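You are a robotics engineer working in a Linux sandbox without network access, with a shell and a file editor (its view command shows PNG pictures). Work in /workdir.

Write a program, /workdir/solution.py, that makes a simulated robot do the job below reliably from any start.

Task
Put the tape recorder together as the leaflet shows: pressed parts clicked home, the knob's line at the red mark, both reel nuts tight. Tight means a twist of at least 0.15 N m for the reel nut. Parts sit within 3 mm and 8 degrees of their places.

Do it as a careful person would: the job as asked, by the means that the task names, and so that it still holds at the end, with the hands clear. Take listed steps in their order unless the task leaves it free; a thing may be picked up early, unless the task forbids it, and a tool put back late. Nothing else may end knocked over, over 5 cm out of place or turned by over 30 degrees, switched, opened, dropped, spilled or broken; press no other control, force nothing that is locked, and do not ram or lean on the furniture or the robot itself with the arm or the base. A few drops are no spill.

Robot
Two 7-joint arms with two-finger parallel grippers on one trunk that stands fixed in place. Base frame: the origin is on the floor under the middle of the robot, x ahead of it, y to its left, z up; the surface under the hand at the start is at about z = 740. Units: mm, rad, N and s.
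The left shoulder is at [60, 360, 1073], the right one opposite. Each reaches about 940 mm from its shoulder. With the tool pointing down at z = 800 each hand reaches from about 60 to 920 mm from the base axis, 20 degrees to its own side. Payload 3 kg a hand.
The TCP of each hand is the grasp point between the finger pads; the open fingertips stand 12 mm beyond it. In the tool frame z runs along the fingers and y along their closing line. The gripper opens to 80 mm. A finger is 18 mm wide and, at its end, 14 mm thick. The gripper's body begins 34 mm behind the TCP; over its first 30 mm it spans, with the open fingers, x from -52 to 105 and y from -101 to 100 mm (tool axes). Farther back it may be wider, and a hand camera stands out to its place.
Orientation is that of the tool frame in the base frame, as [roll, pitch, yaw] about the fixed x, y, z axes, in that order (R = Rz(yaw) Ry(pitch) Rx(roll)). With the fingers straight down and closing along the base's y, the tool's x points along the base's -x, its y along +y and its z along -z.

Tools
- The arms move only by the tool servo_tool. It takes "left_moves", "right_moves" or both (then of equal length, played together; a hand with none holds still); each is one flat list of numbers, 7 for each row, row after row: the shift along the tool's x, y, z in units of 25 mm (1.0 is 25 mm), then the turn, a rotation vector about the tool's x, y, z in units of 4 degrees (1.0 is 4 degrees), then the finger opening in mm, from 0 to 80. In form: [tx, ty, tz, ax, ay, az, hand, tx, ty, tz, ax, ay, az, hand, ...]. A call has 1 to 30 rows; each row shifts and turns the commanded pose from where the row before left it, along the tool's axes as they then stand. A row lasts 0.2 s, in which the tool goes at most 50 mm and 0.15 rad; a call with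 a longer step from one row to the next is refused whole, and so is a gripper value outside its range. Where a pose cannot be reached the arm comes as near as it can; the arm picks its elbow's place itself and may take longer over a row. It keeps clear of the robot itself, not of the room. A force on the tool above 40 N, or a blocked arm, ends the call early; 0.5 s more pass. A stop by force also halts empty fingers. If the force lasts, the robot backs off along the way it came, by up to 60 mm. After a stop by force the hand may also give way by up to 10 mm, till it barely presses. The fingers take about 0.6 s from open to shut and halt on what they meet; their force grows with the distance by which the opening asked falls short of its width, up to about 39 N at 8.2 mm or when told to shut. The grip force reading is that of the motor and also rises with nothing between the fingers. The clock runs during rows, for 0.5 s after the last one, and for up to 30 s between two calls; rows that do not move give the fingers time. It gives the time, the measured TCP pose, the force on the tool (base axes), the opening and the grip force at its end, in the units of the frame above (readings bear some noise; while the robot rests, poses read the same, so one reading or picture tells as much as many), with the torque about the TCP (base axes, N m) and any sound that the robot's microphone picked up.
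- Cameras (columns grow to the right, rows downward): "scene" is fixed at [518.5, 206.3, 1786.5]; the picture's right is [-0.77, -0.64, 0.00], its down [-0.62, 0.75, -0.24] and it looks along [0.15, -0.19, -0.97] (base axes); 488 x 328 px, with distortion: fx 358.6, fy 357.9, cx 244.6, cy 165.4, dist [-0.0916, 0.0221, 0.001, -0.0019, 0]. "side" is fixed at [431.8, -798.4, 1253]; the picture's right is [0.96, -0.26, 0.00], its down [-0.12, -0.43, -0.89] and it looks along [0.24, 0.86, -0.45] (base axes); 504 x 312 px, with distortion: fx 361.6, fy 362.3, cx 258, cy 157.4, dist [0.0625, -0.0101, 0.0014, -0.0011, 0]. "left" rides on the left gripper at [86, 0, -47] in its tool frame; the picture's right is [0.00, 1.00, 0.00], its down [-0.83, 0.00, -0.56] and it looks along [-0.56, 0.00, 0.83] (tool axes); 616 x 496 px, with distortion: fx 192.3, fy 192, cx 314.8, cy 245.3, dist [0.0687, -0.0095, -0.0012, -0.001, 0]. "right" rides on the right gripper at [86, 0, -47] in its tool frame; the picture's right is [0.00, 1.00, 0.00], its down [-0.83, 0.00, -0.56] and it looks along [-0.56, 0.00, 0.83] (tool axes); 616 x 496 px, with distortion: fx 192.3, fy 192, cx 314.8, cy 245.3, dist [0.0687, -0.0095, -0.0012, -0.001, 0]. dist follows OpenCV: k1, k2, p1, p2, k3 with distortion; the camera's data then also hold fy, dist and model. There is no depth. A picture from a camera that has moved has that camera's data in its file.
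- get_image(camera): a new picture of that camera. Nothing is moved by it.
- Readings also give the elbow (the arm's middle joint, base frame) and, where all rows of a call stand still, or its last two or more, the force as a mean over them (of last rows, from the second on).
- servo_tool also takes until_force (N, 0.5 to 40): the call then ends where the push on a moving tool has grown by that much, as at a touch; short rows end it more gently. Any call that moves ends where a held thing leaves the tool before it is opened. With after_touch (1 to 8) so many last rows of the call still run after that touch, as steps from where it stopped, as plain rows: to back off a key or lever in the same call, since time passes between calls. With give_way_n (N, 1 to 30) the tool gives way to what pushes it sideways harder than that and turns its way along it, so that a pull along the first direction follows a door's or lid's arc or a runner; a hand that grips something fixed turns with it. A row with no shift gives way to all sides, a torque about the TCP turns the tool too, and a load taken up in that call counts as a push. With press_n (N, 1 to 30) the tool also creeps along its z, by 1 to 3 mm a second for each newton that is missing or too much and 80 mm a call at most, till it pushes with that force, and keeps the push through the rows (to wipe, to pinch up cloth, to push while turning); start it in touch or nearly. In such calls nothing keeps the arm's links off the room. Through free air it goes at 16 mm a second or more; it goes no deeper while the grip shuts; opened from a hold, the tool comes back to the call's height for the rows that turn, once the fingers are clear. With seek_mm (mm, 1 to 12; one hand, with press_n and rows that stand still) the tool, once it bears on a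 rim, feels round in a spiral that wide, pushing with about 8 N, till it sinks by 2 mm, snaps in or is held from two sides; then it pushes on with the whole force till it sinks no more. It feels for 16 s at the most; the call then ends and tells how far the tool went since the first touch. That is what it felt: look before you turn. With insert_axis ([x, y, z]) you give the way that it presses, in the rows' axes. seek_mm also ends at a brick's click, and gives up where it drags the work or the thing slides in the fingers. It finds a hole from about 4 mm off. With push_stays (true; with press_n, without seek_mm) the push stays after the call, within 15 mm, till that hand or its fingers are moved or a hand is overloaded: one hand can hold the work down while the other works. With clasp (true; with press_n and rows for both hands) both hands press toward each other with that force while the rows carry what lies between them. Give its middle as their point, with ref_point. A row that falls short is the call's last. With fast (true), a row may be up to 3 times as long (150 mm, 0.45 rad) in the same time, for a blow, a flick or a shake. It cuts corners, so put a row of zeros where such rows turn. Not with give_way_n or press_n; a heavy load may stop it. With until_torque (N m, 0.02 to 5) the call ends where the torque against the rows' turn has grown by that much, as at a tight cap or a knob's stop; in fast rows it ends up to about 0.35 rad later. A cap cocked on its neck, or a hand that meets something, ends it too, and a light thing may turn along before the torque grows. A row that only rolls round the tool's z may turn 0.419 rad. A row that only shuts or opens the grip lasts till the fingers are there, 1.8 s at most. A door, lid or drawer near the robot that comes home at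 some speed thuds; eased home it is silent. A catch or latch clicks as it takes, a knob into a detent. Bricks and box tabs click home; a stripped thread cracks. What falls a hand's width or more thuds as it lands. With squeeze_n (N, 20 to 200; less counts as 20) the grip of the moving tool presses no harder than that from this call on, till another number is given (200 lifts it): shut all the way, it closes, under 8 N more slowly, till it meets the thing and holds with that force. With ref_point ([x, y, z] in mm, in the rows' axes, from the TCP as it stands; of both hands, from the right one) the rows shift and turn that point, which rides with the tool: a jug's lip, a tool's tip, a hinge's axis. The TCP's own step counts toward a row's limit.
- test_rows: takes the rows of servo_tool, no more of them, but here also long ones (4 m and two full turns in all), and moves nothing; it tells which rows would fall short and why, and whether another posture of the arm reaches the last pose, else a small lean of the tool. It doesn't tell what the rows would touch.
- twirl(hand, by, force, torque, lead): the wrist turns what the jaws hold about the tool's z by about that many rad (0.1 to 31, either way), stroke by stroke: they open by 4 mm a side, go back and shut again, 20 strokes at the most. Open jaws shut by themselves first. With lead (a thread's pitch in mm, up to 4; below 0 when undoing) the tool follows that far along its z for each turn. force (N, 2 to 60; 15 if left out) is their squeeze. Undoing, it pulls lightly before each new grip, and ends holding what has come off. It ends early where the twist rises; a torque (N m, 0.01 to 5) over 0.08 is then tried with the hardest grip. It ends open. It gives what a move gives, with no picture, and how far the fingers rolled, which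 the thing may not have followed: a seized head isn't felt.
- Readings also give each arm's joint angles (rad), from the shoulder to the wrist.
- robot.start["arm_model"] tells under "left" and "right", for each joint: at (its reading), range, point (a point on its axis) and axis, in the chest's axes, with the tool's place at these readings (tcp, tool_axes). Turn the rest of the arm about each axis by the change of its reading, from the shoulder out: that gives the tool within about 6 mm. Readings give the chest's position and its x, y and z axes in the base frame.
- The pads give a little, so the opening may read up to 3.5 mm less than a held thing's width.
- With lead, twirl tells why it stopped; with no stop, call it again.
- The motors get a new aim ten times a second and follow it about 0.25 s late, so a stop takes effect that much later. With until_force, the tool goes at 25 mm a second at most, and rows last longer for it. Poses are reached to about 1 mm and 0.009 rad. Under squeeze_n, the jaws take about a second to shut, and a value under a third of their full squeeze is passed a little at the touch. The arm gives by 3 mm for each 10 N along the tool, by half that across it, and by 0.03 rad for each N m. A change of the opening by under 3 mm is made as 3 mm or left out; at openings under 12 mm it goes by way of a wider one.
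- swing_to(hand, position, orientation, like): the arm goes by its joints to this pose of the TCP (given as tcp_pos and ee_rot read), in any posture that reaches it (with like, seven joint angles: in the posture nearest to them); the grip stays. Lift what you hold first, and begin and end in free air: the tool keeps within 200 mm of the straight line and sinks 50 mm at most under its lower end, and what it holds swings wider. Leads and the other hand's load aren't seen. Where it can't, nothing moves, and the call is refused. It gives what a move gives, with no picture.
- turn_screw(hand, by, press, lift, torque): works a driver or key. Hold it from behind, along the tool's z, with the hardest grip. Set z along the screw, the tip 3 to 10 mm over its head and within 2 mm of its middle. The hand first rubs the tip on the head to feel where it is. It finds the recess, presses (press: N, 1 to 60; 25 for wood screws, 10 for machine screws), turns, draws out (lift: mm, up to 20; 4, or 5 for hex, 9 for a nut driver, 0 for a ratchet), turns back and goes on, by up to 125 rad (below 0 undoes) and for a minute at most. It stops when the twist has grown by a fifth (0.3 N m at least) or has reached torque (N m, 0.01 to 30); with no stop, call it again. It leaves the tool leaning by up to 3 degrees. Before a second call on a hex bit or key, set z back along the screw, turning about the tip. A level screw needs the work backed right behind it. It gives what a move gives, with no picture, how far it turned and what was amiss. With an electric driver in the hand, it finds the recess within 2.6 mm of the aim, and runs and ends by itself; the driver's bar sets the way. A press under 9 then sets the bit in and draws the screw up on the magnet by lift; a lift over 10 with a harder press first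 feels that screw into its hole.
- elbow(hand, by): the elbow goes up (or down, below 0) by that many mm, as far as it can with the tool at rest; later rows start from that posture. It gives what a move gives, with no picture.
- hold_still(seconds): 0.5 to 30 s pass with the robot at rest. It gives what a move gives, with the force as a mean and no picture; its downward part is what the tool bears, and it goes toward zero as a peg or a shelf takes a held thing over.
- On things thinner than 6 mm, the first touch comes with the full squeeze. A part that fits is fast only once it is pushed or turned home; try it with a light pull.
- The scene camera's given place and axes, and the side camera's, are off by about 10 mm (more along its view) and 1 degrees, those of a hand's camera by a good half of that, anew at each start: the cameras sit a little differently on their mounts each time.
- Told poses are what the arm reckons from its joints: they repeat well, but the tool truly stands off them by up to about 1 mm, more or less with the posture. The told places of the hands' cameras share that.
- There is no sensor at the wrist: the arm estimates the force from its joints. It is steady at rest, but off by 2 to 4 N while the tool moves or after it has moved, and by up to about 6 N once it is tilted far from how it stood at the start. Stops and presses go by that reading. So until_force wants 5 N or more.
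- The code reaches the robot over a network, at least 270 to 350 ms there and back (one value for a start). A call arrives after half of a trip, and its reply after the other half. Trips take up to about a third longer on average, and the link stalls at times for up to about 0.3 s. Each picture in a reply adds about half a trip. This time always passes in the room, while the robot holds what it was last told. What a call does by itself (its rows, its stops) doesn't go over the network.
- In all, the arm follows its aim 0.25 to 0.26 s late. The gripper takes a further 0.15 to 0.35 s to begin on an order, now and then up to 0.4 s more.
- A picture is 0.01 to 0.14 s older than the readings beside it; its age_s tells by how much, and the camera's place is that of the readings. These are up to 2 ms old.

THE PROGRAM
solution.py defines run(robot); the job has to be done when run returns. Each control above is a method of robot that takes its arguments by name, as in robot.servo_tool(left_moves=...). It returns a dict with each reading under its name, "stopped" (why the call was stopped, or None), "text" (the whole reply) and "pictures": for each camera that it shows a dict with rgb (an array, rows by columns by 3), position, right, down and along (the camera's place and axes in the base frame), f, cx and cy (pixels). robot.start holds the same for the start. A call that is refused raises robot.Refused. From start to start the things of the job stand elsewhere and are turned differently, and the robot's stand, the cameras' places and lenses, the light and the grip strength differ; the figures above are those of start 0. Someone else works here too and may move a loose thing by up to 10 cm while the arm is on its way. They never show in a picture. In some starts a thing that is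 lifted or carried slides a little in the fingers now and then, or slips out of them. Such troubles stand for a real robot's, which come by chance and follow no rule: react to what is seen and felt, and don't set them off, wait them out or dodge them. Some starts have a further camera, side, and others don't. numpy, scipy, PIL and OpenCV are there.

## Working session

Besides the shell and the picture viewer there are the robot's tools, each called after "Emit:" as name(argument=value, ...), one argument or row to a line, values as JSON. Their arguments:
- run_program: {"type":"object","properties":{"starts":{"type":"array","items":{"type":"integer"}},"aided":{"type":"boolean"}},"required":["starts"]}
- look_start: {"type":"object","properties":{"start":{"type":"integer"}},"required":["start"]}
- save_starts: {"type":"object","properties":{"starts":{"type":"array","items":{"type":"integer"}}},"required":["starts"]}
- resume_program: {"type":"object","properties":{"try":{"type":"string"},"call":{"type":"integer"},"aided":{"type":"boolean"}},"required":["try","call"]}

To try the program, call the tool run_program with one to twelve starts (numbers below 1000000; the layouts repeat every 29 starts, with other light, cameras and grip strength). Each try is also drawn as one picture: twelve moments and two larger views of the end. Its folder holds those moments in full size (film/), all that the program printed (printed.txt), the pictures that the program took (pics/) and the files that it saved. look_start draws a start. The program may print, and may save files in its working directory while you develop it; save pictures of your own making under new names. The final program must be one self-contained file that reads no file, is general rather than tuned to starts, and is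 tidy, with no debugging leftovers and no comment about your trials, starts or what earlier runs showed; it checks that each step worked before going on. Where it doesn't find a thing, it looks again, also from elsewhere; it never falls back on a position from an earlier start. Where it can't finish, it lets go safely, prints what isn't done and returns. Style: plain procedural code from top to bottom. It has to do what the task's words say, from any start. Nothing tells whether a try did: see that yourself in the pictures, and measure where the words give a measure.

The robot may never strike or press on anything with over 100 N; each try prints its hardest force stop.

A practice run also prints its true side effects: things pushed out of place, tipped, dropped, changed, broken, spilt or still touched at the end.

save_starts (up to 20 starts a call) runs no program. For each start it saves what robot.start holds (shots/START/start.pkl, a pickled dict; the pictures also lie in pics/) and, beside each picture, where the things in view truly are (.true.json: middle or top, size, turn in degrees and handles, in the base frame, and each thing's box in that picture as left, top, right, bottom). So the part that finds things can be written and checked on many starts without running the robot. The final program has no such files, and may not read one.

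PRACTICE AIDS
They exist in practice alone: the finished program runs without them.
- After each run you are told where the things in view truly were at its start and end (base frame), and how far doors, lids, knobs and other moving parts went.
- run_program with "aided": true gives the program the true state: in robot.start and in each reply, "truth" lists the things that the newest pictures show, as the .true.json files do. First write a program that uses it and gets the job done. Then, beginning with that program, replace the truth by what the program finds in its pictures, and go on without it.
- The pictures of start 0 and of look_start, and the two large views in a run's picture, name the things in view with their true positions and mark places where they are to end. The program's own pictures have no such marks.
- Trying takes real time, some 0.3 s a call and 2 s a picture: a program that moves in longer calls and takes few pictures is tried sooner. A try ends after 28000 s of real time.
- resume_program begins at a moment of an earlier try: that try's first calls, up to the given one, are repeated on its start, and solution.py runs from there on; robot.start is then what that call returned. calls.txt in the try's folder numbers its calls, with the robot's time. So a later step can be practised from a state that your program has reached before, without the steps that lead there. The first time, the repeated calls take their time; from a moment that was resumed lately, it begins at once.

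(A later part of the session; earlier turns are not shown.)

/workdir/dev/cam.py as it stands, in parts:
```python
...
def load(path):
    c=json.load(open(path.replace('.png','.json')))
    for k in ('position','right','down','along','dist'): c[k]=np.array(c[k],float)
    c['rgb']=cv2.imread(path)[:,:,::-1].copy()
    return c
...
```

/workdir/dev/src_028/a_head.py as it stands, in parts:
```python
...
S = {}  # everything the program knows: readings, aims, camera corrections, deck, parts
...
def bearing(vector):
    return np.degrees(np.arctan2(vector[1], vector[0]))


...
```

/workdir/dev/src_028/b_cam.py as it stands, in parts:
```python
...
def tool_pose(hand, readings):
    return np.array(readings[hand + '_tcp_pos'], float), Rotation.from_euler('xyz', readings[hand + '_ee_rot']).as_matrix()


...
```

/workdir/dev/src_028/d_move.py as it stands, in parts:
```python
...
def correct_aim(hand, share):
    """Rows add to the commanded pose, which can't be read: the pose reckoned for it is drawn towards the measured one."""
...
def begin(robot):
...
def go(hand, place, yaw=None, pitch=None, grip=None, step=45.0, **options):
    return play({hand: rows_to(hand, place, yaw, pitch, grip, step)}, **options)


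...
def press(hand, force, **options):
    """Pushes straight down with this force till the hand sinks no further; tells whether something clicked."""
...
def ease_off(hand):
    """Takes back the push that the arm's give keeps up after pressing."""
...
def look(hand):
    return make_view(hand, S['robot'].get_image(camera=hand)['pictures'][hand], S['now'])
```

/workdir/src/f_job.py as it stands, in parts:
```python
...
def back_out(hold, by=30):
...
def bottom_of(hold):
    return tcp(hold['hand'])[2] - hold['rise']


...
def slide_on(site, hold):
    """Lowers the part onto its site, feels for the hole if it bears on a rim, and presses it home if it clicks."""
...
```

```bash
cd /workdir && cat src/e_plan.py
```

```text
# ---------------------------------------------------------------- room for the hand

GRIP_RISE = 13.7  # the TCP's height over the surface that a part is taken from
REEL_GRIP = 59.0  # the radius at which a reel is taken by its rim


def map_room(views):
    """Finds the bare table, its front edge, and points of everything on it that is neither the deck nor a part."""
    step = 5.0
    cells = grid((420, S['deck'][1] - 560), (1060, S['deck'][1] + 560), step)
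    levels = TABLE_Z + np.array([0, 10, 25, 40, 55, 70, 85])
    open_air = np.zeros((len(levels), *cells.shape[:2]))
    for view in views:
        ground = (hue_mask(view, 'wood') + hue_mask(view, 'plain')) * (hue_mask(view, 'dark') < 0.8)
        for level, z in enumerate(levels):
            points = at_height(cells, z)
            open_air[level] += in_sight(view, points) * (sample(ground, project(view, points)) > 0.9)
    known = deck_gap(S['deck'], cells) < 25
    for part in S['parts']:
        known |= np.linalg.norm(cells - part['pose'][:2], axis=-1) < KINDS[part['kind']][2] / 2 + 14
    maps = survey_maps(views, cells, [TABLE_Z], {'wood', 'dark'})
    darkness = np.median(maps['dark'][:, np.abs(cells[0, :, 1] - S['deck'][1]) < 330], 1)
    S['edge'] = cells[np.argmax((darkness[:-2] - darkness[2:])[:60]) + 1, 0, 0]
    on_table = cells[..., 0] > S['edge']
    bare = (maps['wood'] > 0.6) & (maps['dark'] < 1.0) & (open_air[0] >= 2) & ndimage.binary_opening(maps['weight'] > 0.02, iterations=3)
    solid = np.cumprod(open_air == 0, 0).astype(bool) & ~known & on_table
    solid &= ndimage.uniform_filter(solid[0].astype(float), 5) > 0.13
    skin = solid & ~ndimage.binary_erosion(solid)
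    S['room'] = np.concatenate([at_height(cells[mask], z + 10) for mask, z in zip(skin, levels)])
    S['spots'] = at_height(cells, ndimage.distance_transform_edt((bare | known) & on_table) * step).reshape(-1, 3)


def deck_gap(deck, xy):
    return np.max(np.abs(to_deck(deck, xy)) - CASE, -1)


def deck_points(deck):
    uv = grid(-CASE, CASE, 5).reshape(-1, 2)
    wall = uv[np.max(np.abs(uv) - CASE, 1) > -1]
    points = [at_height(uv, DECK_Z)] + [at_height(wall, z) for z in np.arange(TABLE_Z + 12, DECK_Z, 15)]
    for places, height in ((SPINDLES, 32), (GUIDE_POSTS + (PINCH_POST,), 22), ((CAPSTAN,), 15), ((KNOB_SHAFT,), 12), (BRASS_PINS, 9)):
        points += [at_height(np.add(place, 3.5 * heading(np.arange(0, 360, 60)).T), DECK_Z + height) for place in places]
    points = np.concatenate(points)
    return at_height(from_deck(deck, points[:, :2]), points[:, 2])


def part_points(part):
    _, _, length, width, height = KINDS[part['kind']]
    front = 10 if part['kind'] == 'head block' else 0
    if part['lean'] % 180:
        top, height = grid((-length / 2, -height / 2), (length / 2, height / 2), height / 4).reshape(-1, 2), width + front
    elif part['kind'] in BOXES:
        top = grid((-length / 2, -width / 2 - front), (length / 2, width / 2), width / 6).reshape(-1, 2) * [1, heading(part['lean'])[0]]
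    else:
        top = np.concatenate([r * heading(np.arange(0, 360, 230 / r)).T for r in np.arange(length / 2, 1, -6)])
    return placed(np.concatenate([at_height(top, z) for z in {height, min(height, 14)}]), part['pose'], part['floor'])


def obstacles(near, skip=(), decks=None):
    """Points of all that stands within the hand's span of a place."""
    points = [S['room']] + [deck_points(deck) for deck in decks or [S['deck']]]
    points = np.concatenate(points + [part_points(p) for p in S['parts'] if not any(p is s for s in skip)])
    return points[np.linalg.norm(points[:, :2] - near[:2], axis=1) < 190]


def clearance(points, place, axes, opening):
    """The least distance from points to the fingers, the gripper's body, its motor and its camera."""
    x, y, z = ((points - place) @ axes).T
    y, gap = np.abs(y), opening / 2
    boxes = ((-9, 9, gap, gap + 14, 12), (-10, 10, gap, gap + 36, -13), (-21, 21, -1, 101, -34), (-52, 0, -20, 20, -42), (0, 112, -28, 28, -41))
    return min(np.max([x0 - x, x - x1, y0 - y, y - y1, z - z1], 0).min(initial=50) for x0, x1, y0, y1, z1 in boxes)


def grip_rise(pitch):
    return GRIP_RISE + 12 * (np.cos(np.radians(pitch)) - 1) + 9 * np.sin(np.radians(abs(pitch)))


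def rate_pose(hand, points, place, yaw, pitch, opening):
    """The yaw within the wrist's range, the clearance and the merit of a hand pose; None if the arm can't take it."""
    twist = wrap(yaw - middle_yaw(hand, place))
    axes = tool_axes(yaw, pitch)
    reach = spare_reach(hand, place, axes)
    if abs(twist) > 148 or reach < 0 or np.linalg.norm(place[:2] - SHOULDER[hand][:2]) < INNER_REACH:
        return None
    room = clearance(points, place, axes, opening)
    merit = min(room, 10) + 0.1 * min(room, 30) + 0.1 * min(reach, 25) - abs(twist) / 100 - abs(pitch) / 8
    merit -= max(-40 - SIDE[hand] * place[1], 0) / 40
    return middle_yaw(hand, place) + twist, room, merit


def holds(part, purpose):
    """Ways to hold a part to 'mount', 'tip', 'move', 'free' or 'nip' it: the hand's yaw less the part's heading, the TCP in the
    part's frame, the width, the opening, and the angle by which the fingers will turn the part as they shut."""
    kind, lean, middle = part['kind'], part['lean'], np.zeros(2)
    _, _, length, width, height = KINDS[kind]
    if kind in REELS:
        return [(window + flip, REEL_GRIP * heading(window), 8.5, 15, 0) for centre in (60, 180, 300)
                for window in (centre - 20, centre, centre + 20) for flip in (-90, 90)]
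    loose = purpose in ('move', 'free', 'nip')
    skews = (0, -15, 15, -30, 30) if loose else (0,)
    if kind not in BOXES and lean % 180 == 0:
        ways = [(turn, middle, length - 1, length + 11, 0) for turn in range(0, 360, 10)]
    else:
        ways = [(turn, middle, length, length + 12 + 0.01 * width * abs(skew), skew) for turn in (-90, 90) for skew in skews]
        if lean % 180:
            width = height
        elif kind == 'head block':
            width, middle = BLOCK_BASE, np.array([0, 0 if lean else -4.5])
        if loose or purpose == 'mount' and kind == 'head cover':
            ways += [(turn, middle, width, width + 12 + 0.01 * length * abs(skew), skew) for turn in (0, 180) for skew in skews]
    slides = dict(free=(-5, 5), nip=(7, 9.5)).get(purpose, (0,))
    return [(turn, offset + slide * heading(turn), *rest) for turn, offset, *rest in ways for slide in slides]


def rate_holds(hand, part, pose, floor, points, purpose, pitch=0):
    """Each way to hold a part with this pose, as a hand pose with its rating, or None."""
    rated, tall = [], part_points(part)[:, 2].max() - part['floor']
    lift = 0 if purpose != 'free' else tall - 11 if part['kind'] in BOXES else tall / 2 - 5
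    for turn, offset, width, opening, skew in holds(part, purpose):
        place = at_height(pose[:2] + turned(offset, pose[2]), floor + grip_rise(pitch) + lift)
        rating = rate_pose(hand, points, place, pose[2] + turn + skew, pitch, opening)
        failures = sum(h == hand and abs(wrap(yaw - pose[2] - turn)) < 35 for h, yaw in part.get('failed', ()))
        rated.append(rating and dict(hand=hand, place=place, yaw=rating[0], pitch=pitch, room=rating[1], turn=turn, offset=offset,
                                     merit=rating[2] - abs(skew) / 4 - 4 * failures, width=width, opening=opening, skew=skew))
    return rated


def site_headings(part, site):
    """The headings that a part may end with at its site."""
    return S['deck'][2] + site['turn'] + np.arange(0, 360, PERIOD.get(part['kind'], 30))


def plan_mount(part, site, hands=HANDS, decks=None):
    """The best upright hold with which one hand can take a part and put it on its site, or None."""
    deck = decks[-1] if decks else S['deck']
    xy = from_deck(deck, site['uv'])
    here, there = obstacles(part['pose'], [part], decks), obstacles(xy, [part] + site.get('over', []), [deck])
    there = there[np.linalg.norm(there[:, :2] - xy, axis=1) > KINDS[part['kind']][3] / 2]
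    best = None
    for hand in hands:
        takes = rate_holds(hand, part, part['pose'], part['floor'], here, 'mount')
        if not any(take and take['room'] > 1.5 for take in takes):
            continue
        for angle in site_headings(part, site) + deck[2] - S['deck'][2]:
            for take, put in zip(takes, rate_holds(hand, part, np.r_[xy, angle], site['seat'], there, 'mount')):
                if take and put and min(take['room'], put['room']) > 1.5:
                    merit = take['merit'] + put['merit'] - abs(take['yaw'] - put['yaw']) / 100
                    if best is None or merit > best['merit']:
                        best = dict(take, merit=merit, end=xy, end_yaw=put['yaw'], end_pitch=0, end_heading=angle)
    return best


def best_take(part, hands=HANDS, decks=None):
    points = obstacles(part['pose'], [part], decks)
    takes = [t for hand in hands for t in rate_holds(hand, part, part['pose'], part['floor'], points, 'move') if t]
    return max(takes, key=lambda t: t['merit'], default=None)


def free_spots(part, decks, radius):
    """Places on the table with this much room all round, the nearest first."""
    others = [p for p in S['parts'] if p is not part and p['floor'] == TABLE_Z]
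    spots = S['spots'][S['spots'][:, 2] > radius + 9]
    gap = np.min([deck_gap(deck, spots[:, :2]) - max(radius + 12, 56) for deck in decks], 0)
    for other in others:
        gap = np.minimum(gap, np.linalg.norm(spots[:, :2] - other['pose'][:2], axis=1) - radius - KINDS[other['kind']][2] / 2 - 8)
    spots = spots[(gap > 0) & (spots[:, 0] > S['edge'] + radius + 12), :2]
    spots = spots[np.argsort(np.linalg.norm(spots - part['pose'][:2], axis=1) + 4 * np.maximum(S['edge'] + 55 - spots[:, 0], 0))]
    return spots[np.sort(np.unique(spots // 10, axis=0, return_index=True)[1])]


def plan_righting(part, decks):
    """A hold for a fallen part, and a spot where the hand sets it down pitched so far over that it tips a quarter turn on."""
    here, either_way = obstacles(part['pose'], [part]), part['lean'] == 180 or part['kind'] not in HOLLOW
    squat = part['kind'] == 'reel nut' and part['lean'] == 180  # it needs a pitch that only the table's edge gives room for
    for pitch, end_pitch in ((-45, 45), (-35, 45)) if squat else ((18, -45), (-45, 18), (-30, 18), (0, -45)):
        takes = [t for hand in HANDS for t in rate_holds(hand, part, part['pose'], part['floor'], here, 'tip', pitch)
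                 if t and t['room'] > 1.5 and (either_way or t['turn'] * part['lean'] * (pitch - end_pitch) > 0)]
        if not takes:
            continue
        take = max(takes, key=lambda t: t['merit'])
        for margin in (14, 4):
            spots = free_spots(part, decks, KINDS[part['kind']][2] / 2 + margin)
            for xy in spots[(spots[:, 0] < S['edge'] + 51) == squat]:
                points, place = obstacles(xy, [part]), at_height(xy, TABLE_Z + grip_rise(end_pitch))
                puts = [rate_pose(take['hand'], points, place, yaw, end_pitch, take['opening']) for yaw in range(0, 1 if squat else 360, 20)]
                if puts := [put for put in puts if put and put[1] > margin]:
                    return dict(take, end=xy, end_yaw=max(puts, key=lambda put: put[2])[0], end_pitch=end_pitch)
    return None


def loose_takes(part):
    """The holds that there is room for, in groups of one pitch: the plain ones first, then those high up and off the middle,
    and last those with just the fingers' corners."""
    points = obstacles(part['pose'], [part])
    for purpose, pitches in (('move', (0, 15, -30, 24)), ('free', (0, 12, -15, 18, -30, 24, -38, -45)), ('nip', (-34, -38, -45))):
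        for pitch in pitches:
            yield [t for hand in HANDS for t in rate_holds(hand, part, part['pose'], part['floor'], points, purpose, pitch) if t and t['room'] > 1.5]


def plan_shift(part, decks, spare=None):
    """A hold and a free spot on the table from which the part can be mounted or righted, out of the way of a plan to spare."""
    spots = free_spots(part, decks, KINDS[part['kind']][2] / 2)
    for takes in loose_takes(part):
        takes = [max(own, key=lambda t: t['merit']) for hand in HANDS if (own := [t for t in takes if t['hand'] == hand])]
        takes.sort(key=lambda t: -t['merit'])
        for margin in (7, 4.5, 2.5) if takes else ():
            for xy in spots:
                if plan := plan_spot(part, xy, [t for t in takes if t['room'] > min(margin, takes[0]['room'] - 1)], decks, margin, spare):
                    return plan
    return None


def plan_spot(part, xy, takes, decks, margin, spare):
    """The plan to put a part on this spot, if it can be taken from there again and bars the way to no other part."""
    points = None
    for take in takes:
        hand, pitch, options = take['hand'], take['pitch'], []
        if np.linalg.norm(xy - SHOULDER[hand][:2]) > 850:
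            continue
        points = obstacles(xy, [part], decks) if points is None else points
        for angle in np.arange(0, 360, 10) - take['turn']:
            place = at_height(xy + turned(take['offset'], angle), TABLE_Z + grip_rise(pitch))
            rating = rate_pose(hand, points, place, angle + take['turn'], pitch, take['opening'])
            if rating and rating[1] > margin:
                options.append((rating[2] - abs(rating[0] - take['yaw']) / 100, angle, rating[0]))
        for _, angle, yaw in sorted(options, reverse=True)[:3 if part['kind'] in BOXES + REELS or part['lean'] else 1]:
            before = dict(part)
            near = [p for p in S['parts'] if p is not part and p['floor'] == TABLE_Z and np.linalg.norm(p['pose'][:2] - xy) < 110]
            rooms = [(best_take(p, decks=decks) or {}).get('room', -99) for p in near]
            part.update(pose=np.r_[xy, angle], floor=TABLE_Z)
            clear = not (spare and hinders(part, *spare))
            later = clear and (plan_righting(part, decks) if part['lean'] else plan_mount(part, part['site'], decks=decks))
            fine = later and later['room'] > margin and all(
                (best_take(p, decks=decks) or {}).get('room', -99) >= min(margin, room - 0.5) for p, room in zip(near, rooms))
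            part.update(before)
            if fine:
                return dict(take, end=xy, end_yaw=yaw, end_pitch=pitch, later=later)
    return None


def hinders(other, part, plan):
    """Whether another part stands in the way of a plan to move a part and take it again."""
    shape = part_points(other)
    end = at_height(plan['end'] + turned(plan['offset'], plan['end_yaw'] - plan['turn']), TABLE_Z + grip_rise(plan['end_pitch']))
    holds = plan, plan.get('later', plan), dict(plan, place=end, yaw=plan['end_yaw'], pitch=plan['end_pitch'])
    return (np.linalg.norm(shape[:, :2] - plan['end'], axis=1).min() < KINDS[part['kind']][2] / 2 + 12
            or any(clearance(shape, h['place'], tool_axes(h['yaw'], h['pitch']), h['opening']) < 4 for h in holds))


def plan_move(part, decks):
    """What to move next so that a part can be mounted, and how: the part itself, or else another one that is in the way."""
    parts = S['parts']
    for staying in (KINDS, REELS, ()):
        loose = [p for p in parts if p['floor'] == TABLE_Z and p['kind'] not in staying
                 and np.linalg.norm(p['pose'][:2] - part['pose'][:2]) > KINDS[p['kind']][3] / 2]
        S['parts'] = [p for p in parts if not any(p is other for other in loose)]
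        plan = part['lean'] and plan_righting(part, decks) or plan_shift(part, decks)
        S['parts'] = parts
        in_way = [other for other in loose if plan and hinders(other, part, plan)]
        if plan and not in_way:
            return part, plan
        for other in in_way:
            if aside := plan_shift(other, decks, (part, plan)):
                return other, aside
    raise RuntimeError(f"there is no room to take or to put down the {part['kind']}")


def carry_height(part, hold, place, yaw, pitch):
    """The height at which the hand and the part it holds pass over all that stands along the way to a place."""
    corners = [tcp(hold['hand'])] + [pose[0] for pose in way_across(hold['hand'], place, yaw, pitch, TABLE_Z + 40)]
    way = np.concatenate([np.linspace(a, b, 2 + int(np.linalg.norm(b - a) / 10)) for a, b in zip(corners, corners[1:])])
    points = np.concatenate([obstacles(spot, [part]) for spot in [*way[::12], place]])
    aside = cKDTree(way[:, :2]).query(points[:, :2])[0]
    span = np.linalg.norm(hold['offset']) + max(KINDS[part['kind']][2] / 2, hold['width'] / 2 + 36) + 10
    tilted = hold['pitch'] or pitch
    return max(points[aside < span, 2].max(initial=TABLE_Z + 16) + (34 if tilted else 28),
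               points[aside < 130, 2].max(initial=TABLE_Z) + (25 if tilted else -20))
```

```bash
cd /workdir && cat dev/build.sh dev/trace.py dev/x_drop2.py; cat dev/x_exp.py | head -60; ls runs/029_start157; grep -n ' 4[789][0-9]\.' runs/029_start157/calls.txt | head -30 | cut -c1-150
```

```text
#!/bin/sh
cd /workdir; cat src/[a-z]_*.py dev/trace.py "$@" > solution.py; python -m py_compile solution.py && wc -l solution.py


# ---- development only
import pickle, time
T0 = time.time()
LOG = open('log.txt', 'w'); np.set_printoptions(precision=2, suppress=True, linewidth=200)
def note(*a):
    print('%.0f' % S['now']['time'], *a, file=LOG, flush=True)
def trace(rows, options):
    r = S['now']; S['calls'] = S.get('calls', 0) + 1
    extra = [l for l in r['text'].split('\n') if not l.startswith(('time', 'left_', 'right_', 'chest', 'left joints', 'right joints', 'stops so', 'truth'))]
    print('   .', r['time'], options or '', *['%s p%s F%s w%s' % (h[0], r[h + '_tcp_pos'], r[h + '_force'], r[h + '_grip_width']) for h in rows], *extra, file=LOG, flush=True)
def look(hand):
    r = S['robot'].get_image(camera=hand); S['truth'] = r.get('truth'); S['npic'] = S.get('npic', 0) + 1
    v = make_view(hand, r['pictures'][hand], S['now'])
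    with open('views.pkl', 'ab') as f:
        pickle.dump(dict(t=S['now']['time'], camera=hand, now={k: x for k, x in S['now'].items() if k.startswith(hand)}, truth=S['truth'], mount=dict(S['mount']), white=dict(S['white']), deck=S.get('deck'), decks=dict(S['decks'])), f)
    return v
def snapshot(hand):
    look(hand)
def truth_error(part, pose):
    ts = [t for t in S.get('truth') or [] if t['name'] == part['kind']]
    if not ts: return ''
    t = min(ts, key=lambda t: np.hypot(*(pose[:2] - t['centre'][:2]))); k = part['kind']
    c = np.array(t['centre'][:2]) + (4.5 * heading(t['yaw'] + 90) if k == 'head block' else 0)
    a = wrap(pose[2] - t['yaw'] - (90 if k in ('speed knob', *REELS) else 0), 0, 120 if k in REELS else 180 if k == 'head cover' else 360) if k in PERIOD else 0
    return 'TRUTH err %s %.1f tilt %s z %s' % ((pose[:2] - c).round(1), a, t['tilt'], t['centre'][2])
def in_hand(part, hold):
    h = hold['hand']; a = S['aim'][h]['yaw'] - hold['turn']
    note('in hand', part['kind'], truth_error(part, np.r_[tcp(h)[:2] - turned(hold['offset'], a), a]), 'expected z', round(bottom_of(hold) + (9 if part['kind'] == 'head block' else KINDS[part['kind']][4] / 2), 1))
def keep():
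    S['kept'] = S.get('kept', 0) + 1; note('real', round(time.time() - T0), 'cpu', round(time.process_time()), 'calls', S.get('calls'), 'pics', S.get('npic'))
    pickle.dump({k: v for k, v in S.items() if k not in ('robot', 'now', 'truth', 'survey')}, open('state%d.pkl' % S['kept'], 'wb')); note('keep', S['kept'])
_run = run
def run(robot):
    try:
        _run(robot)
    except Exception:
        import traceback; traceback.print_exc(file=LOG); LOG.flush(); print(traceback.format_exc()[-300:])
RNG = np.random.default_rng()
def injecting():
    return S.get('inject')
_carry = carry
def carry(part, hold, xy, yaw, pitch, bottom):
    kind, hand = part['kind'], hold['hand']; n = part.get('drops', 0)
    to_site = bottom > DECK_Z + 15
    if not (injecting() and to_site and kind in ('roller cap', 'reel nut', 'guide roller') and n < 1 + (kind == 'reel nut' and RNG.random() < 0.3)) or kind == 'guide roller' and S.get('gdrop'):
        return _carry(part, hold, xy, yaw, pitch, bottom)
    part['drops'] = n + 1; side = np.sign(to_deck(S['deck'], part['pose'][:2])[0])
    S['k'] = S.get('k', int(RNG.integers(3))) + (kind == 'roller cap'); mode = 'wall' if kind == 'guide roller' else 'reel' if kind == 'reel nut' else ('wall', 'deck', 'platter')[S['k'] % 3]
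    S['gdrop'] = True
    if mode == 'wall': spot, z = from_deck(S['deck'], (side * (145 + KINDS[kind][2] / 2 + RNG.uniform(1, 4)), RNG.uniform(-95, -10))), 826
    if mode == 'deck': spot, z = from_deck(S['deck'], (side * RNG.uniform(20, 125), RNG.uniform(-90, 10))), 850
    if mode == 'reel': spot, z = xy + RNG.uniform(15, 60) * heading(RNG.uniform(0, 360)), 858
    if mode == 'platter':
        p = min((p for p in S['parts'] if p['kind'] == 'reel platter'), key=lambda p: np.linalg.norm(p['pose'][:2] - part['pose'][:2])); spot, z = p['pose'][:2] + RNG.uniform(-13, 13, 2), 758 if deck_gap(S['deck'], p['pose'][:2]) > 110 else 790
    if np.linalg.norm(S['aim'][HANDS[hand == 'left']]['place'] - rest_place(HANDS[hand == 'left'])) > 30: rest(HANDS[hand == 'left'])
    y = S['aim'][hand]['yaw'] if mode == 'platter' else wrap(0, S['aim'][hand]['yaw'], 180) + 90 * 0
    if abs(y - middle_yaw(hand, spot)) > 145: y = wrap(y, middle_yaw(hand, spot), 180)
    if mode == 'wall': y = wrap(90, middle_yaw(hand, spot), 180)
    while clearance(obstacles(spot, [part]), at_height(spot, z + hold['rise']), tool_axes(y, 0), hold['opening']) < 4: z += 4
    travel(hand, at_height(spot, z + hold['rise']), y, 0, height=885, step=36)
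    set_grip(hand, hold['opening']); go(hand, S['aim'][hand]['place'] + [0, 0, 20]); set_grip(hand, 0); note('INJECTED', mode, kind, tcp(hand), 'uv', to_deck(S['deck'], tcp(hand)[:2]).round())
    return still_held(part, hold)
_find_again = find_again
def find_again(part):
    kind, before = part['kind'], part['pose'][:2].copy(); ok = True
    try:
        _find_again(part)
    except RuntimeError:
        ok = False
    def free(t): return t['name'] == kind and not any(p is not part and p['kind'] == kind and np.hypot(*(p['pose'][:2] - t['centre'][:2])) < 6 for p in S['parts'])
    ts = [t for t in S['truth'] or [] if free(t)]
    if not ts and not ok:
        for hand in HANDS:
            look_over(hand, np.array([680, 150 * SIDE[hand] + S['deck'][1]]), 0, 1000); ts += [t for t in S['truth'] or [] if free(t)]
    if not ts:
        note('ORACLE none', kind, ok)
        if not ok: raise RuntimeError('lost')
        return
    t = ts[0]; floor = t['foot_top_z'][0]; floor = TABLE_Z if floor < 745 else DECK_Z if abs(floor - DECK_Z) < 2 else floor
    good = ok and np.hypot(*(part['pose'][:2] - t['centre'][:2])) < (7 if kind == 'head block' else 4) and abs(part['floor'] - floor) < 3 and (abs(abs(part['lean']) - t['tilt']) < 25 or kind not in HOLLOW and t['tilt'] > 160 and part['lean'] == 0)
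    note('ORACLE', 'good' if good else 'BAD', kind, 'truth', t['centre'], t['yaw'], t['tilt'], floor, 'mine', ok, part['pose'], part['lean'], part['floor'])
    if not good and injecting() and t['centre'][2] < 700: raise RuntimeError('floor')
    if not good and injecting():
        rough = np.r_[t['centre'][:2], t['yaw']]; examine(part, rough, floor); lean = int(round(t['tilt'] / 90) * 90) % (360 if kind in HOLLOW else 180)
        if abs(part['lean']) != lean or np.hypot(*(part['pose'][:2] - rough[:2])) > 6:
            part.update(pose=true_pose(t) if lean == 0 else rough, floor=floor, lean=lean)
        part['unmoved'] = True
    elif not ok: raise RuntimeError('lost')
def true_pose(t):
    k = t['name']; c = np.array(t['centre'][:2], float) + (4.5 * heading(t['yaw'] + 90) if k == 'head block' else 0)
    return np.r_[c, t['yaw'] + (90 if k in ('speed knob', *REELS) else 0)]
_screw = screw_on
def screw_on(site, hold):
    if not injecting(): return _screw(site, hold)
    lower(hold['hand'], site['seat'] + hold['rise'], 6, 1.5); return True
_give = give_sites
def give_sites():
    _give(); S['inject'] = S['deck'][1] > INJECT_OVER and heading(S['deck'][2] + 90)[0] > 0; note('inject', S['inject'], S['deck'])
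def assemble():
    for site in S['sites']:
        keep()
        try:
            site['done'] = any(mount(site) for _ in range(16))
        except RuntimeError as e:
            note('SITE FAILED', site['kind'], e)
            if not injecting() or S['held']: raise
        if S['now']['time'] > 2300 and injecting(): return
INJECT_OVER = 60
_check_reel = check_reel
def check_reel(site, hand):
    if not injecting(): _check_reel(site, hand)
def true_of(kind, xy):
    return min([t for t in S['truth'] if t['name'] == kind], key=lambda t: np.hypot(*(xy - t['centre'][:2])))
def reel_grid(site, hold):
    hand = hold['hand']; part = site['part']; c = S['aim'][hand]['place'].copy(); c[:2] = tcp(hand)[:2]
    rad = -turned(hold['offset'], hold['end_heading']) / 59; tan = turned(rad, 90)
    look(hand); t = true_of(site['kind'], hold['end']); p = true_of('reel platter', hold['end'])
    note('GRID', hand, 'tcp', tcp(hand), 'reel', t['centre'], t['tilt'], 'platter', p['centre'], 'rad', rad, 'w', grip_width(hand))
    for i, (a, b) in enumerate([(0, 0), (1, 0), (-1, 0), (0, 1), (0, -1), (2, 0), (-2, 0), (0, 2), (0, -2), (3, 0), (-3, 0), (0, 3), (0, -3)]):
        xy = c[:2] + a * rad + b * tan
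        go(hand, at_height(xy, c[2])); settle(hand, xy); e = tcp(hand)[:2] - c[:2]; f0 = np.array(S['now'][hand + '_force']); t0 = np.array(S['now'][hand + '_ft_torque'])
        free = lower(hand, site['entry'] - 9 + hold['rise'], 5, 1.5); e2 = tcp(hand)[:2] - c[:2]
        note('G', (a, b), 'real', np.round([e @ rad, e @ tan], 1), np.round([e2 @ rad, e2 @ tan], 1), 'free', free, 'depth', round(site['entry'] - bottom_of(hold), 1), 'dF', S['now'][hand + '_force'] - f0, 'dT', S['now'][hand + '_ft_torque'] - t0, 'w', grip_width(hand))
        go(hand, at_height(S['aim'][hand]['place'][:2], c[2]), step=4)
        if i % 4 == 0:
            look(hand); t = true_of(site['kind'], hold['end']); note('  reel', tcp(hand), t['centre'], t['tilt'], t['yaw'])
    go(hand, c); settle(hand, c[:2])
_slide = slide_on
def slide_on(site, hold):
    if site['kind'] in REELS: reel_grid(site, hold)
    return _slide(site, hold)
def true_up(site, hold):
    return True
def tip_find(part):
    xy = part['pose'][:2]; hand = nearer_hand(xy)
    for turn in (60, -60): look_over(hand, xy, middle_yaw(hand, xy) + turn, 920 if part['floor'] == TABLE_Z else 960)
    t = true_of(part['kind'], xy); note('TIP', part['kind'], 'pred', part['pose'], part['lean'], 'truth', t['centre'], t['yaw'], t['tilt'])
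    part['pose'][:2] = t['centre'][:2]; return t
def tip(part, onward, spot=None):
    real = part['lean']; part['lean'] = 180 if real % 180 == 0 else -real if onward else real
    hold = plan_righting(part, [S['deck']]); part['lean'] = real
    if hold is None: note('no plan'); return
    note('tip', part['kind'], hold['hand'], part['pose'].round(), real, hold['end'], 'yaw', round(hold['yaw']), round(hold['end_yaw']), hold['pitch'], hold['end_pitch'], round(hold['room']))
    hand = hold['hand']; travel(hand, hold['place'] + [0, 0, 28], hold['yaw'], hold['pitch'], hold['opening']); look(hand); note('CLOSE', part['kind'], part['pose'], real)
    if not grasp(part, hold): tip_find(part); return
    floor = TABLE_Z
    if spot is not None: hold['end'], floor = spot, DECK_Z; hold['end_yaw'] = wrap(middle_yaw(hand, spot) - 135 * SIDE[hand], middle_yaw(hand, spot)); hold['end_pitch'] = -45
    hold['rise'] = grip_rise(hold['end_pitch'])
    if not carry(part, hold, hold['end'], hold['end_yaw'], hold['end_pitch'], floor + 18): return
    lower(hand, floor + hold['rise'] - 0.3, 6, 2); note('put', round(bottom_of(hold) - floor, 1)); back_out(hold)
    turn = hold['turn'] if real % 180 or part['kind'] in BOXES else 90
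    part.update(pose=np.r_[hold['end'], hold['end_yaw'] - turn], floor=floor, lean=int(wrap(real - 90 * np.sign(turn) * np.sign(hold['pitch'] - hold['end_pitch']), 1)))
    t = tip_find(part)
    if abs(t['tilt'] - abs(part['lean'])) > 30: note('NOT AS PREDICTED'); part['lean'] = real
def find_again(part, _f=find_again):
    if S.get('tipping'): tip_find(part)
    else: _f(part)
def _run(robot):
    begin(robot); S['sites'] = leaflet(); map_room(find_parts(find_deck())); give_sites(); keep(); y = S['deck'][1]
    if abs(y - 5) < 15:
        S['tipping'] = True
        for kind in (('head block', 'speed knob', 'roller cap', 'guide roller') if y < 5 else ('head cover', 'reel nut', 'roller cap', 'pinch roller')):
            part = min([p for p in S['parts'] if p['kind'] == kind], key=lambda p: p['pose'][0])
            for onward in (True, True, False, False)[:2 if 'roller' == kind[-6:] else 4]:
                tip(part, onward)
        for kind, uv in (('roller cap', (-45, -25)), ('reel nut', (25, -20))):
            part = min([p for p in S['parts'] if p['kind'] == kind and p['lean'] == 0], key=lambda p: p['pose'][0])
            if y < 5: tip(part, True, from_deck(S['deck'], uv))
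            else:
                hold = best_take(part, pitches=(15,)); xy = from_deck(S['deck'], uv); hold.update(end=xy, end_yaw=bearing(xy - SHOULDER[hold['hand']][:2]))
                if pick_up(part, hold): put_down(part, hold, xy, hold['end_yaw'], 15, DECK_Z); tip_find(part)
calls.txt
film
film.png
log.txt
pics
printed.txt
solution.py
state1.pkl
state2.pkl
state3.pkl
views.pkl
215:215 473.9 s servo_tool
216:216 474.2 s get_image
217:217 475.5 s servo_tool
218:218 476.9 s servo_tool
219:219 478.0 s servo_tool
220:220 481.1 s servo_tool
221:221 482.9 s servo_tool
222:222 484.8 s servo_tool
223:223 486.6 s servo_tool
224:224 487.8 s servo_tool
225:225 488.8 s servo_tool
226:226 490.1 s servo_tool
227:227 491.6 s servo_tool
228:228 491.9 s get_image
229:229 495.7 s servo_tool
230:230 496.8 s servo_tool
231:231 499.1 s servo_tool
```

```bash
cd /workdir && for r in runs/0[012]*; do [ -f $r/log.txt ] && grep -q 'true up speed knob' $r/log.txt && [ $(grep -c 'true up speed knob' $r/log.txt) -gt 1 ] && echo "$r $(grep 'true up speed knob' $r/log.txt | cut -c1-90 | tr '\n' '|')"; done; grep -h 'in hand speed knob' runs/02[3-9]*/log.txt | awk '{print $(NF-7)}' | sort -n | tr '\n' ' '; ls start0 start0/pics
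```

```text
runs/024_start0 421 true up speed knob 3.8 TRUTH err [0.3 0.7] 2.0 tilt 0 z 822.0|436 true up speed knob 1.8 TRUTH err [0.4 0.9] 0.0 tilt 0 z 822.0|
runs/025_start42 952 true up speed knob -3.6 TRUTH err [-0.4 -0.6] -1.0 tilt 0 z 822.0|966 true up speed knob -2.1 TRUTH err [-0.6  0.5] 0.5 tilt 0 z 822.0|
runs/029_start157 492 true up speed knob 5.9 TRUTH err [-0.9  0.1] 1.0 tilt 0 z 822.0|508 true up speed knob 5.4 TRUTH err [-0.6  0.8] 0.5 tilt 0 z 822.0|520 true up speed knob 3.9 TRUTH err [-0.8  0.9] -1.0 tilt 0 z 822.0|535 true up speed knob 6.4 TRUTH err [-0.8  1. ] 1.5 tilt 0 z 822.0|
runs/029_start173 458 true up speed knob 4.4 TRUTH err [0.7 0.5] 1.5 tilt 0 z 822.0|473 true up speed knob 3.9 TRUTH err [ 0.6 -0.3] 1.0 tilt 0 z 822.0|485 true up speed knob 2.9 TRUTH err [ 0.3 -0.2] 0.0 tilt 0 z 822.0|
-5.1 -3.1 -2.3 -2.1 -2.0 -1.9 -1.7 -1.7 -1.6 -1.4 -1.4 -1.3 -1.2 -1.1 -1.0 -1.0 -1.0 -0.9 -0.8 -0.8 -0.7 -0.5 -0.4 -0.3 -0.3 -0.0 0.0 0.1 0.2 0.2 0.2 0.3 0.3 0.4 0.4 0.5 0.7 0.9 0.9 0.9 1.0 1.1 1.1 1.3 1.5 2.0 2.4 2.6 2.9 4.9 start0:
pics

start0/pics:
000_left.json
000_left.png
000_right.json
000_right.png
000_scene.json
000_scene.png
000_side.json
000_side.png
```

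```bash
cd /workdir && cat > dev/x_knob.py <<'EOF'
def true_of(kind):
    return [t for t in S['truth'] if t['name'] == kind][0]
def _run(robot):
    begin(robot)
    st = pickle.load(open('/workdir/runs/029_start157/state3.pkl', 'rb')); aim = S['aim']
    S.update(st); S['aim'] = aim; S['robot'] = robot; S['now'] = robot.start
    hand = 'right'; S['aim'][hand]['grip'] = 0.0; correct_aim(hand, 1)
    site = S['sites'][1]; hold = dict(hand=hand, rise=13.9, opening=33)
    def show(tag):
        look(hand); t = true_of('speed knob'); print(tag, 'hand yaw %.1f' % (bearing(tool_pose(hand, S['now'])[1][:, 1]) - 90), 'knob', t['centre'], t['yaw'], 'T', S['now'][hand + '_ft_torque'], S['now']['text'].count('snap'))
    show('start')
    y0 = S['aim'][hand]['yaw']
    go(hand, S['aim'][hand]['place'], y0 - 35); show('turned')
    print('slide', slide_on(site, hold), bottom_of(hold) - site['seat']); show('pressed')
    ease_off(hand)
    for by in (10, 10, 10, -10):
        go(hand, S['aim'][hand]['place'], S['aim'][hand]['yaw'] + by); show('turn %d' % by)
    print('press', press(hand, 14), press(hand, 22), bottom_of(hold) - site['seat']); show('pressed')
    back_out(hold, 36); show('out')
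EOF
python - <<'EOF'
import pickle
for k in (1,2,3):
    s=pickle.load(open('/workdir/runs/029_start157/state%d.pkl'%k,'rb')); print(k,[x.get('done') for x in s['sites']][:3], list(s['decks']))
EOF
dev/build.sh dev/x_knob.py
```

```text
1 [None, None, None] []
2 [None, None, None] ['left', 'right']
3 [True, None, None] ['left', 'right']
1810 solution.py
```

Emit:
resume_program(
  try="029_start157",
  call=219,
  aided=true,
)

```text
start 157: the program ran to its end; ended at 515 s after 29 calls; force stops 0; side effects: none; picture: runs/030_start157/film.png
truly, at the start (base frame, mm): tape recorder middle [876.0, 19.0, 792.0], turned -90.0 degrees; reel platter middle [661.0, 199.0, 745.0], turned 172.0 degrees; full reel middle [797.0, -211.0, 746.0], turned -83.0 degrees; guide roller middle [662.0, 126.0, 747.0], turned 128.0 degrees; reel platter middle [722.0, -93.0, 745.0], turned -90.0 degrees; empty reel middle [861.0, 277.0, 746.0], turned -82.0 degrees; guide roller middle [591.0, 281.0, 747.0], turned -14.0 degrees; pinch roller middle [675.0, 5.0, 747.0], turned -37.0 degrees; reel nut middle [746.0, 324.0, 748.0], turned 169.0 degrees; reel nut middle [618.0, -190.0, 748.0], turned -37.0 degrees; roller cap middle [706.0, 82.0, 746.0], turned 123.0 degrees; roller cap middle [678.0, -195.0, 746.0], turned -151.0 degrees; roller cap middle [600.0, -239.0, 746.0], turned -13.0 degrees; head block middle [602.0, -51.0, 749.0], turned -156.0 degrees; head cover middle [592.0, 88.0, 752.0], turned 163.0 degrees; speed knob middle [585.0, -127.0, 748.0], turned -159.0 degrees
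truly, at the end (base frame, mm): tape recorder middle [712.0, 20.0, 792.0], turned -90.0 degrees; reel platter middle [680.0, 235.0, 745.0], turned 102.0 degrees; full reel middle [797.0, -211.0, 746.0], turned -83.0 degrees; guide roller middle [713.0, 263.0, 747.0], turned 18.0 degrees; reel platter middle [696.0, -236.0, 745.0], turned 70.0 degrees; empty reel middle [861.0, 277.0, 746.0], turned -82.0 degrees; guide roller middle [591.0, 281.0, 747.0], turned -14.0 degrees; pinch roller middle [749.0, 225.0, 747.0], turned -136.0 degrees; reel nut middle [746.0, 324.0, 748.0], turned 169.0 degrees; reel nut middle [618.0, -190.0, 748.0], turned -37.0 degrees; roller cap middle [760.0, 254.0, 746.0], turned 13.0 degrees; roller cap middle [678.0, -195.0, 746.0], turned -151.0 degrees; roller cap middle [600.0, -239.0, 746.0], turned -13.0 degrees; head block middle [654.0, 31.0, 822.0], turned -90.0 degrees; head cover middle [600.0, 225.0, 752.0], turned 140.0 degrees; speed knob middle [628.0, 97.0, 822.0], turned -100.0 degrees
start hand yaw -228.2 knob [627.0, 97.0, 834.0] -85.0 T [0.0, -0.17, 0.1] 0
turned hand yaw -262.8 knob [627.0, 97.0, 835.0] -120.0 T [-0.1, -0.06, 0.05] 0
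slide False -0.6000000000000227
pressed hand yaw -263.0 knob [628.0, 98.0, 822.0] -120.0 T [0.09, -0.06, 0.12] 0
turn 10 hand yaw -252.9 knob [627.0, 97.0, 822.0] -110.0 T [-0.02, -0.11, 0.05] 0
turn 10 hand yaw -243.1 knob [628.0, 97.0, 822.0] -100.0 T [0.0, -0.12, 0.1] 0
turn 10 hand yaw -233.2 knob [628.0, 97.0, 822.0] -90.0 T [0.16, -0.01, 0.08] 0
turn -10 hand yaw -243.0 knob [627.0, 97.0, 822.0] -100.0 T [0.23, -0.03, 0.16] 0
press True False -0.39999999999997726
pressed hand yaw -242.9 knob [628.0, 97.0, 822.0] -100.0 T [-0.03, 0.12, 0.1] 0
out hand yaw -243.0 knob [628.0, 97.0, 822.0] -100.0 T [0.04, 0.12, -0.14] 0
```

```bash
cd /workdir && cat dev/off.py; cat dev/w4.py | head -40; ls runs/029_start157/pics | head -5; cat runs/030_start157/log.txt | cut -c1-200 | head -30
```

```text
import sys,glob,json,pickle,time,re
sys.path.insert(0,'/workdir/dev')
def source(*names):
    g={}
    exec(compile(''.join(open(f).read() for f in sorted(glob.glob('/workdir/src/[a-z]_*.py')) if not names or f.split('/')[-1][0] in names),'sol','exec'),g); return g
import numpy as np, cv2
from scipy.spatial.transform import Rotation
np.set_printoptions(precision=2,suppress=True,linewidth=200)
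def picture(f):
    c=json.load(open(f[:-4]+'.json')); c['rgb']=cv2.imread(f)[:,:,::-1].copy(); return c
def truth(n):
    th={}
    for f in glob.glob(f'/workdir/shots/{n%29}/pics/*.true.json'):
        for t in json.load(open(f))['things']: th[(t['name'],tuple(t['centre']))]=t
    return list(th.values())
def survey_set(G,d):
    S=G['S']; log=pickle.load(open(d+'/log.pkl','rb')); S['mount']={h:np.zeros(6) for h in G['HANDS']}; S['shift']={}
    V={}; st=pickle.load(open(f"/workdir/shots/{d.split('start')[-1]}/start.pkl",'rb'))
    for h in G['HANDS']:
        V[h]=[G['make_view'](h,picture(f),r) for f,r in zip(sorted(glob.glob(d+f'/pics/*_{h}.png')),[st]+[e['r1'] for e in log])]
    return V,truth(int(d.split('start')[-1]))
def calibrated(G,d):
    V,T=survey_set(G,d); mount,ds=pickle.load(open('/workdir/dev/cal017.pkl','rb'))[d]; G['S']['mount']=mount
    G['S']['cast']={h:np.zeros(3) for h in V}
    return V,T,ds
def calibrated(G,d):
    V,T=survey_set(G,d); mount,ds=pickle.load(open('/workdir/dev/cal017.pkl','rb'))[d]; S=G['S']; S['mount']=mount; S['white']={}
    for h in V: G['balance_white'](h,V[h],ds[h])
    S['deck']=G['face_deck'](V['left']+V['right'],(ds['left']+ds['right'])/2)
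    return V,T,ds
def overlay(G,v,kind,pose,floor,half=40,z=4,reach=3,points=None):
    c=G['project'](v,np.r_[pose[:2],floor+8]); x0,y0=(c-half).astype(int)
    im=np.clip(v['rgb'][:,:,::-1]/150,0,1.7)**0.7*170; im=cv2.warpAffine(im.astype(np.uint8),np.float32([[z,0,-x0*z],[0,z,-y0*z]]),(int(2*half*z),int(2*half*z)),flags=cv2.INTER_CUBIC)
    e=G['outline_edges'](v,G['hull_points'](kind,0) if points is None else points,pose,floor,G['KINDS'][kind][1],reach)
    if e:
        for p,q,s in zip(G['project'](v,G['placed'](e[0],pose,floor)),e[1],e[3]):
            cv2.circle(im,tuple(((p-[x0,y0])*z).round().astype(int)),1,(0,0,255),-1); cv2.circle(im,tuple(((q-[x0,y0])*z).round().astype(int)),1,(255,255,0) if s>.5 else (255,0,0),-1)
    return im
def sheet(ims,cols,f='/workdir/dev/m.png'):
    ims=list(ims)
    while len(ims)%cols: ims.append(ims[0]*0)
    cv2.imwrite(f,np.vstack([np.hstack(ims[i:i+cols]) for i in range(0,len(ims),cols)]))
def run_views(G,d):
    """views of a dev run, in order; each carries 'rec'"""
    recs=[]
    with open(d+'/views.pkl','rb') as f:
        while True:
            try: recs.append(pickle.load(f))
            except EOFError: break
    files=sorted([f for f in glob.glob(d+'/pics/*.png') if re.search(r'/(\d+)_(left|right)\.png$',f)],key=lambda f:int(f.split('/')[-1].split('_')[0]))
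    files=files[len(files)-len(recs):]
    for r,f in zip(recs,files):
        assert r['camera'] in f.split('/')[-1],(f,r['camera']); r['file']=f
    return recs
def load_view(G,r):
    S=G['S']; S['mount']=dict(r['mount']); S['white']=dict(r['white']); S['deck']=r['deck']; S['decks']=r['decks']
    return G['make_view'](r['camera'],picture(r['file']),r['now'])
def true_pose(G,t):
    k=t['name']; c=np.array(t['centre'][:2],float)+(4.5*G['heading'](t['yaw']+90) if k=='head block' else 0)
    return np.r_[c,t['yaw']+(90 if k in ('speed knob',*G['REELS']) else 0)]
"""all examined events of plain parts: re-run read_stances"""
from off import *
import os, multiprocessing as mp
cv2.setNumThreads(1)
G=source(*'abcdef'); S=G['S']; G['note']=lambda *a:None
def job(d):
    out=[]
    ev=[m for l in open(d+'/log.txt') if (m:=re.match(r'(\d+) examined (roller cap|reel nut) (\S+) \[([^]]*)\] (\S+) (\S+)',l))]
    if not ev: return out
    R=run_views(G,d)
    for m in ev:
        t=int(m[1]); kind=m[2]; pose=np.array(m[4].split(),float); floor=float(m[5])
        if floor==740 and sys.argv[1]=='deck': continue
        i=max(i for i,r in enumerate(R) if r['t']<=t+0.6); V=[load_view(G,R[j]) for j in (i-1,i)]
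        ts=[x for j in (i-1,i) for x in R[j]['truth'] or [] if x['name']==kind]; tr=min(ts,key=lambda x:np.hypot(*(pose[:2]-x['centre'][:2])),default=None)
        st=G['read_stances'](kind,V,np.r_[pose[:2],0],floor); s,p,l=max(st,key=lambda x:x[0])
        err=np.hypot(*(p[:2]-tr['centre'][:2])) if tr else 999
        if floor>740 and kind=='reel nut' and np.linalg.norm(G['to_deck'](S['deck'],p[:2])-G['KNOB_SHAFT'])<20: continue
        out.append((kind,floor>740,err<8,'%s t%d fl%.0f old %s/%s new %.2f/%d err %.1f tilt %s uv %s'%(d[-12:],t,floor,m[3],m[6],s,l,err,tr and tr['tilt'],G['to_deck'](S['deck'],p[:2]).round()),s))
    return out
if __name__=='__main__':
    D=[d for d in sorted(glob.glob('/workdir/runs/02[5-9]_*')+glob.glob('/workdir/runs/03*_*')) if os.path.exists(d+'/views.pkl')]
    with mp.Pool(2) as P: O=sum(P.map(job,D,1),[])
    for kind in ('roller cap','reel nut'):
        for real in (True,False):
            L=sorted([o for o in O if o[0]==kind and o[2]==real],key=lambda o:o[4],reverse=not real); print(kind,'real' if real else 'false',len(L))
            for o in L[:8]: print('   ',o[3])
000_left.json
000_left.png
000_right.json
000_right.png
000_scene.json
   . 480.4  r p[626.9, 97.4, 842.2] F[1.9, 0.9, -0.3] w20.5
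   . 483.8 {'until_force': 6} r p[627.3, 97.4, 830.7] F[2.2, 1.5, 1.3] w20.5 stopped in row 10 (right hand): the force on the tool changed by as much as was asked; the commanded pose now lies on the r
484 touch speed knob 3.3 [2.2, 1.5, 1.3]
   . 485.6 {'press_n': 8} r p[627.6, 97.6, 830.5] F[2.7, 0.4, 7.4] w20.5
   . 487.5 {'press_n': 14} r p[627.6, 97.6, 830.4] F[0.6, -1.7, 12.9] w20.5
   . 489.3 {'press_n': 20} r p[627.6, 97.8, 828.6] F[-3.8, -5.3, 19.5] w20.5
   . 491.1 {'press_n': 26} r p[627.6, 97.9, 828.3] F[-3.8, -6.1, 25.3] w20.5
   . 493.0 {'press_n': 30} r p[627.3, 98.2, 826.9] F[-3.5, -4.7, 31.1] w20.5
   . 494.8 {'press_n': 30} r p[627.3, 98.1, 826.8] F[-0.6, -2.5, 30.1] w20.5
495 pressed speed knob -0.6 False
   . 496.8  r p[627.3, 97.6, 827.1] F[5.7, 5.9, 6.1] w20.5
   . 497.8  r p[627.3, 97.6, 827.1] F[7.3, 7.3, 2.1] w20.5
   . 499.1  r p[627.2, 97.5, 827.1] F[7.8, 7.3, 1.4] w20.5
   . 500.8  r p[627.3, 97.4, 827.1] F[8.5, 8.9, 2.8] w20.5
   . 502.5  r p[627.2, 97.3, 827.1] F[8.2, 7.7, -1.3] w20.5
   . 504.3  r p[627.1, 97.7, 827.1] F[9.2, 8.1, 1.6] w20.5
   . 506.6 {'press_n': 14} r p[627.4, 97.8, 827.2] F[-0.2, -0.8, 14.7] w20.5 heard: snap
   . 508.5 {'press_n': 22} r p[627.4, 97.8, 827.0] F[-2.6, -2.5, 21.5] w20.5
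   . 510.3  r p[627.4, 97.7, 827.0] F[2.7, 3.1, 5.1] w20.5
   . 511.4  r p[627.4, 97.7, 827.0] F[4.4, 4.9, -0.6] w20.5
   . 513.1  r p[627.3, 97.7, 827.0] F[1.7, 1.3, 1.4] w32.5
   . 514.5  r p[626.7, 96.8, 863.9] F[1.4, 0.2, -2.6] w32.5
```

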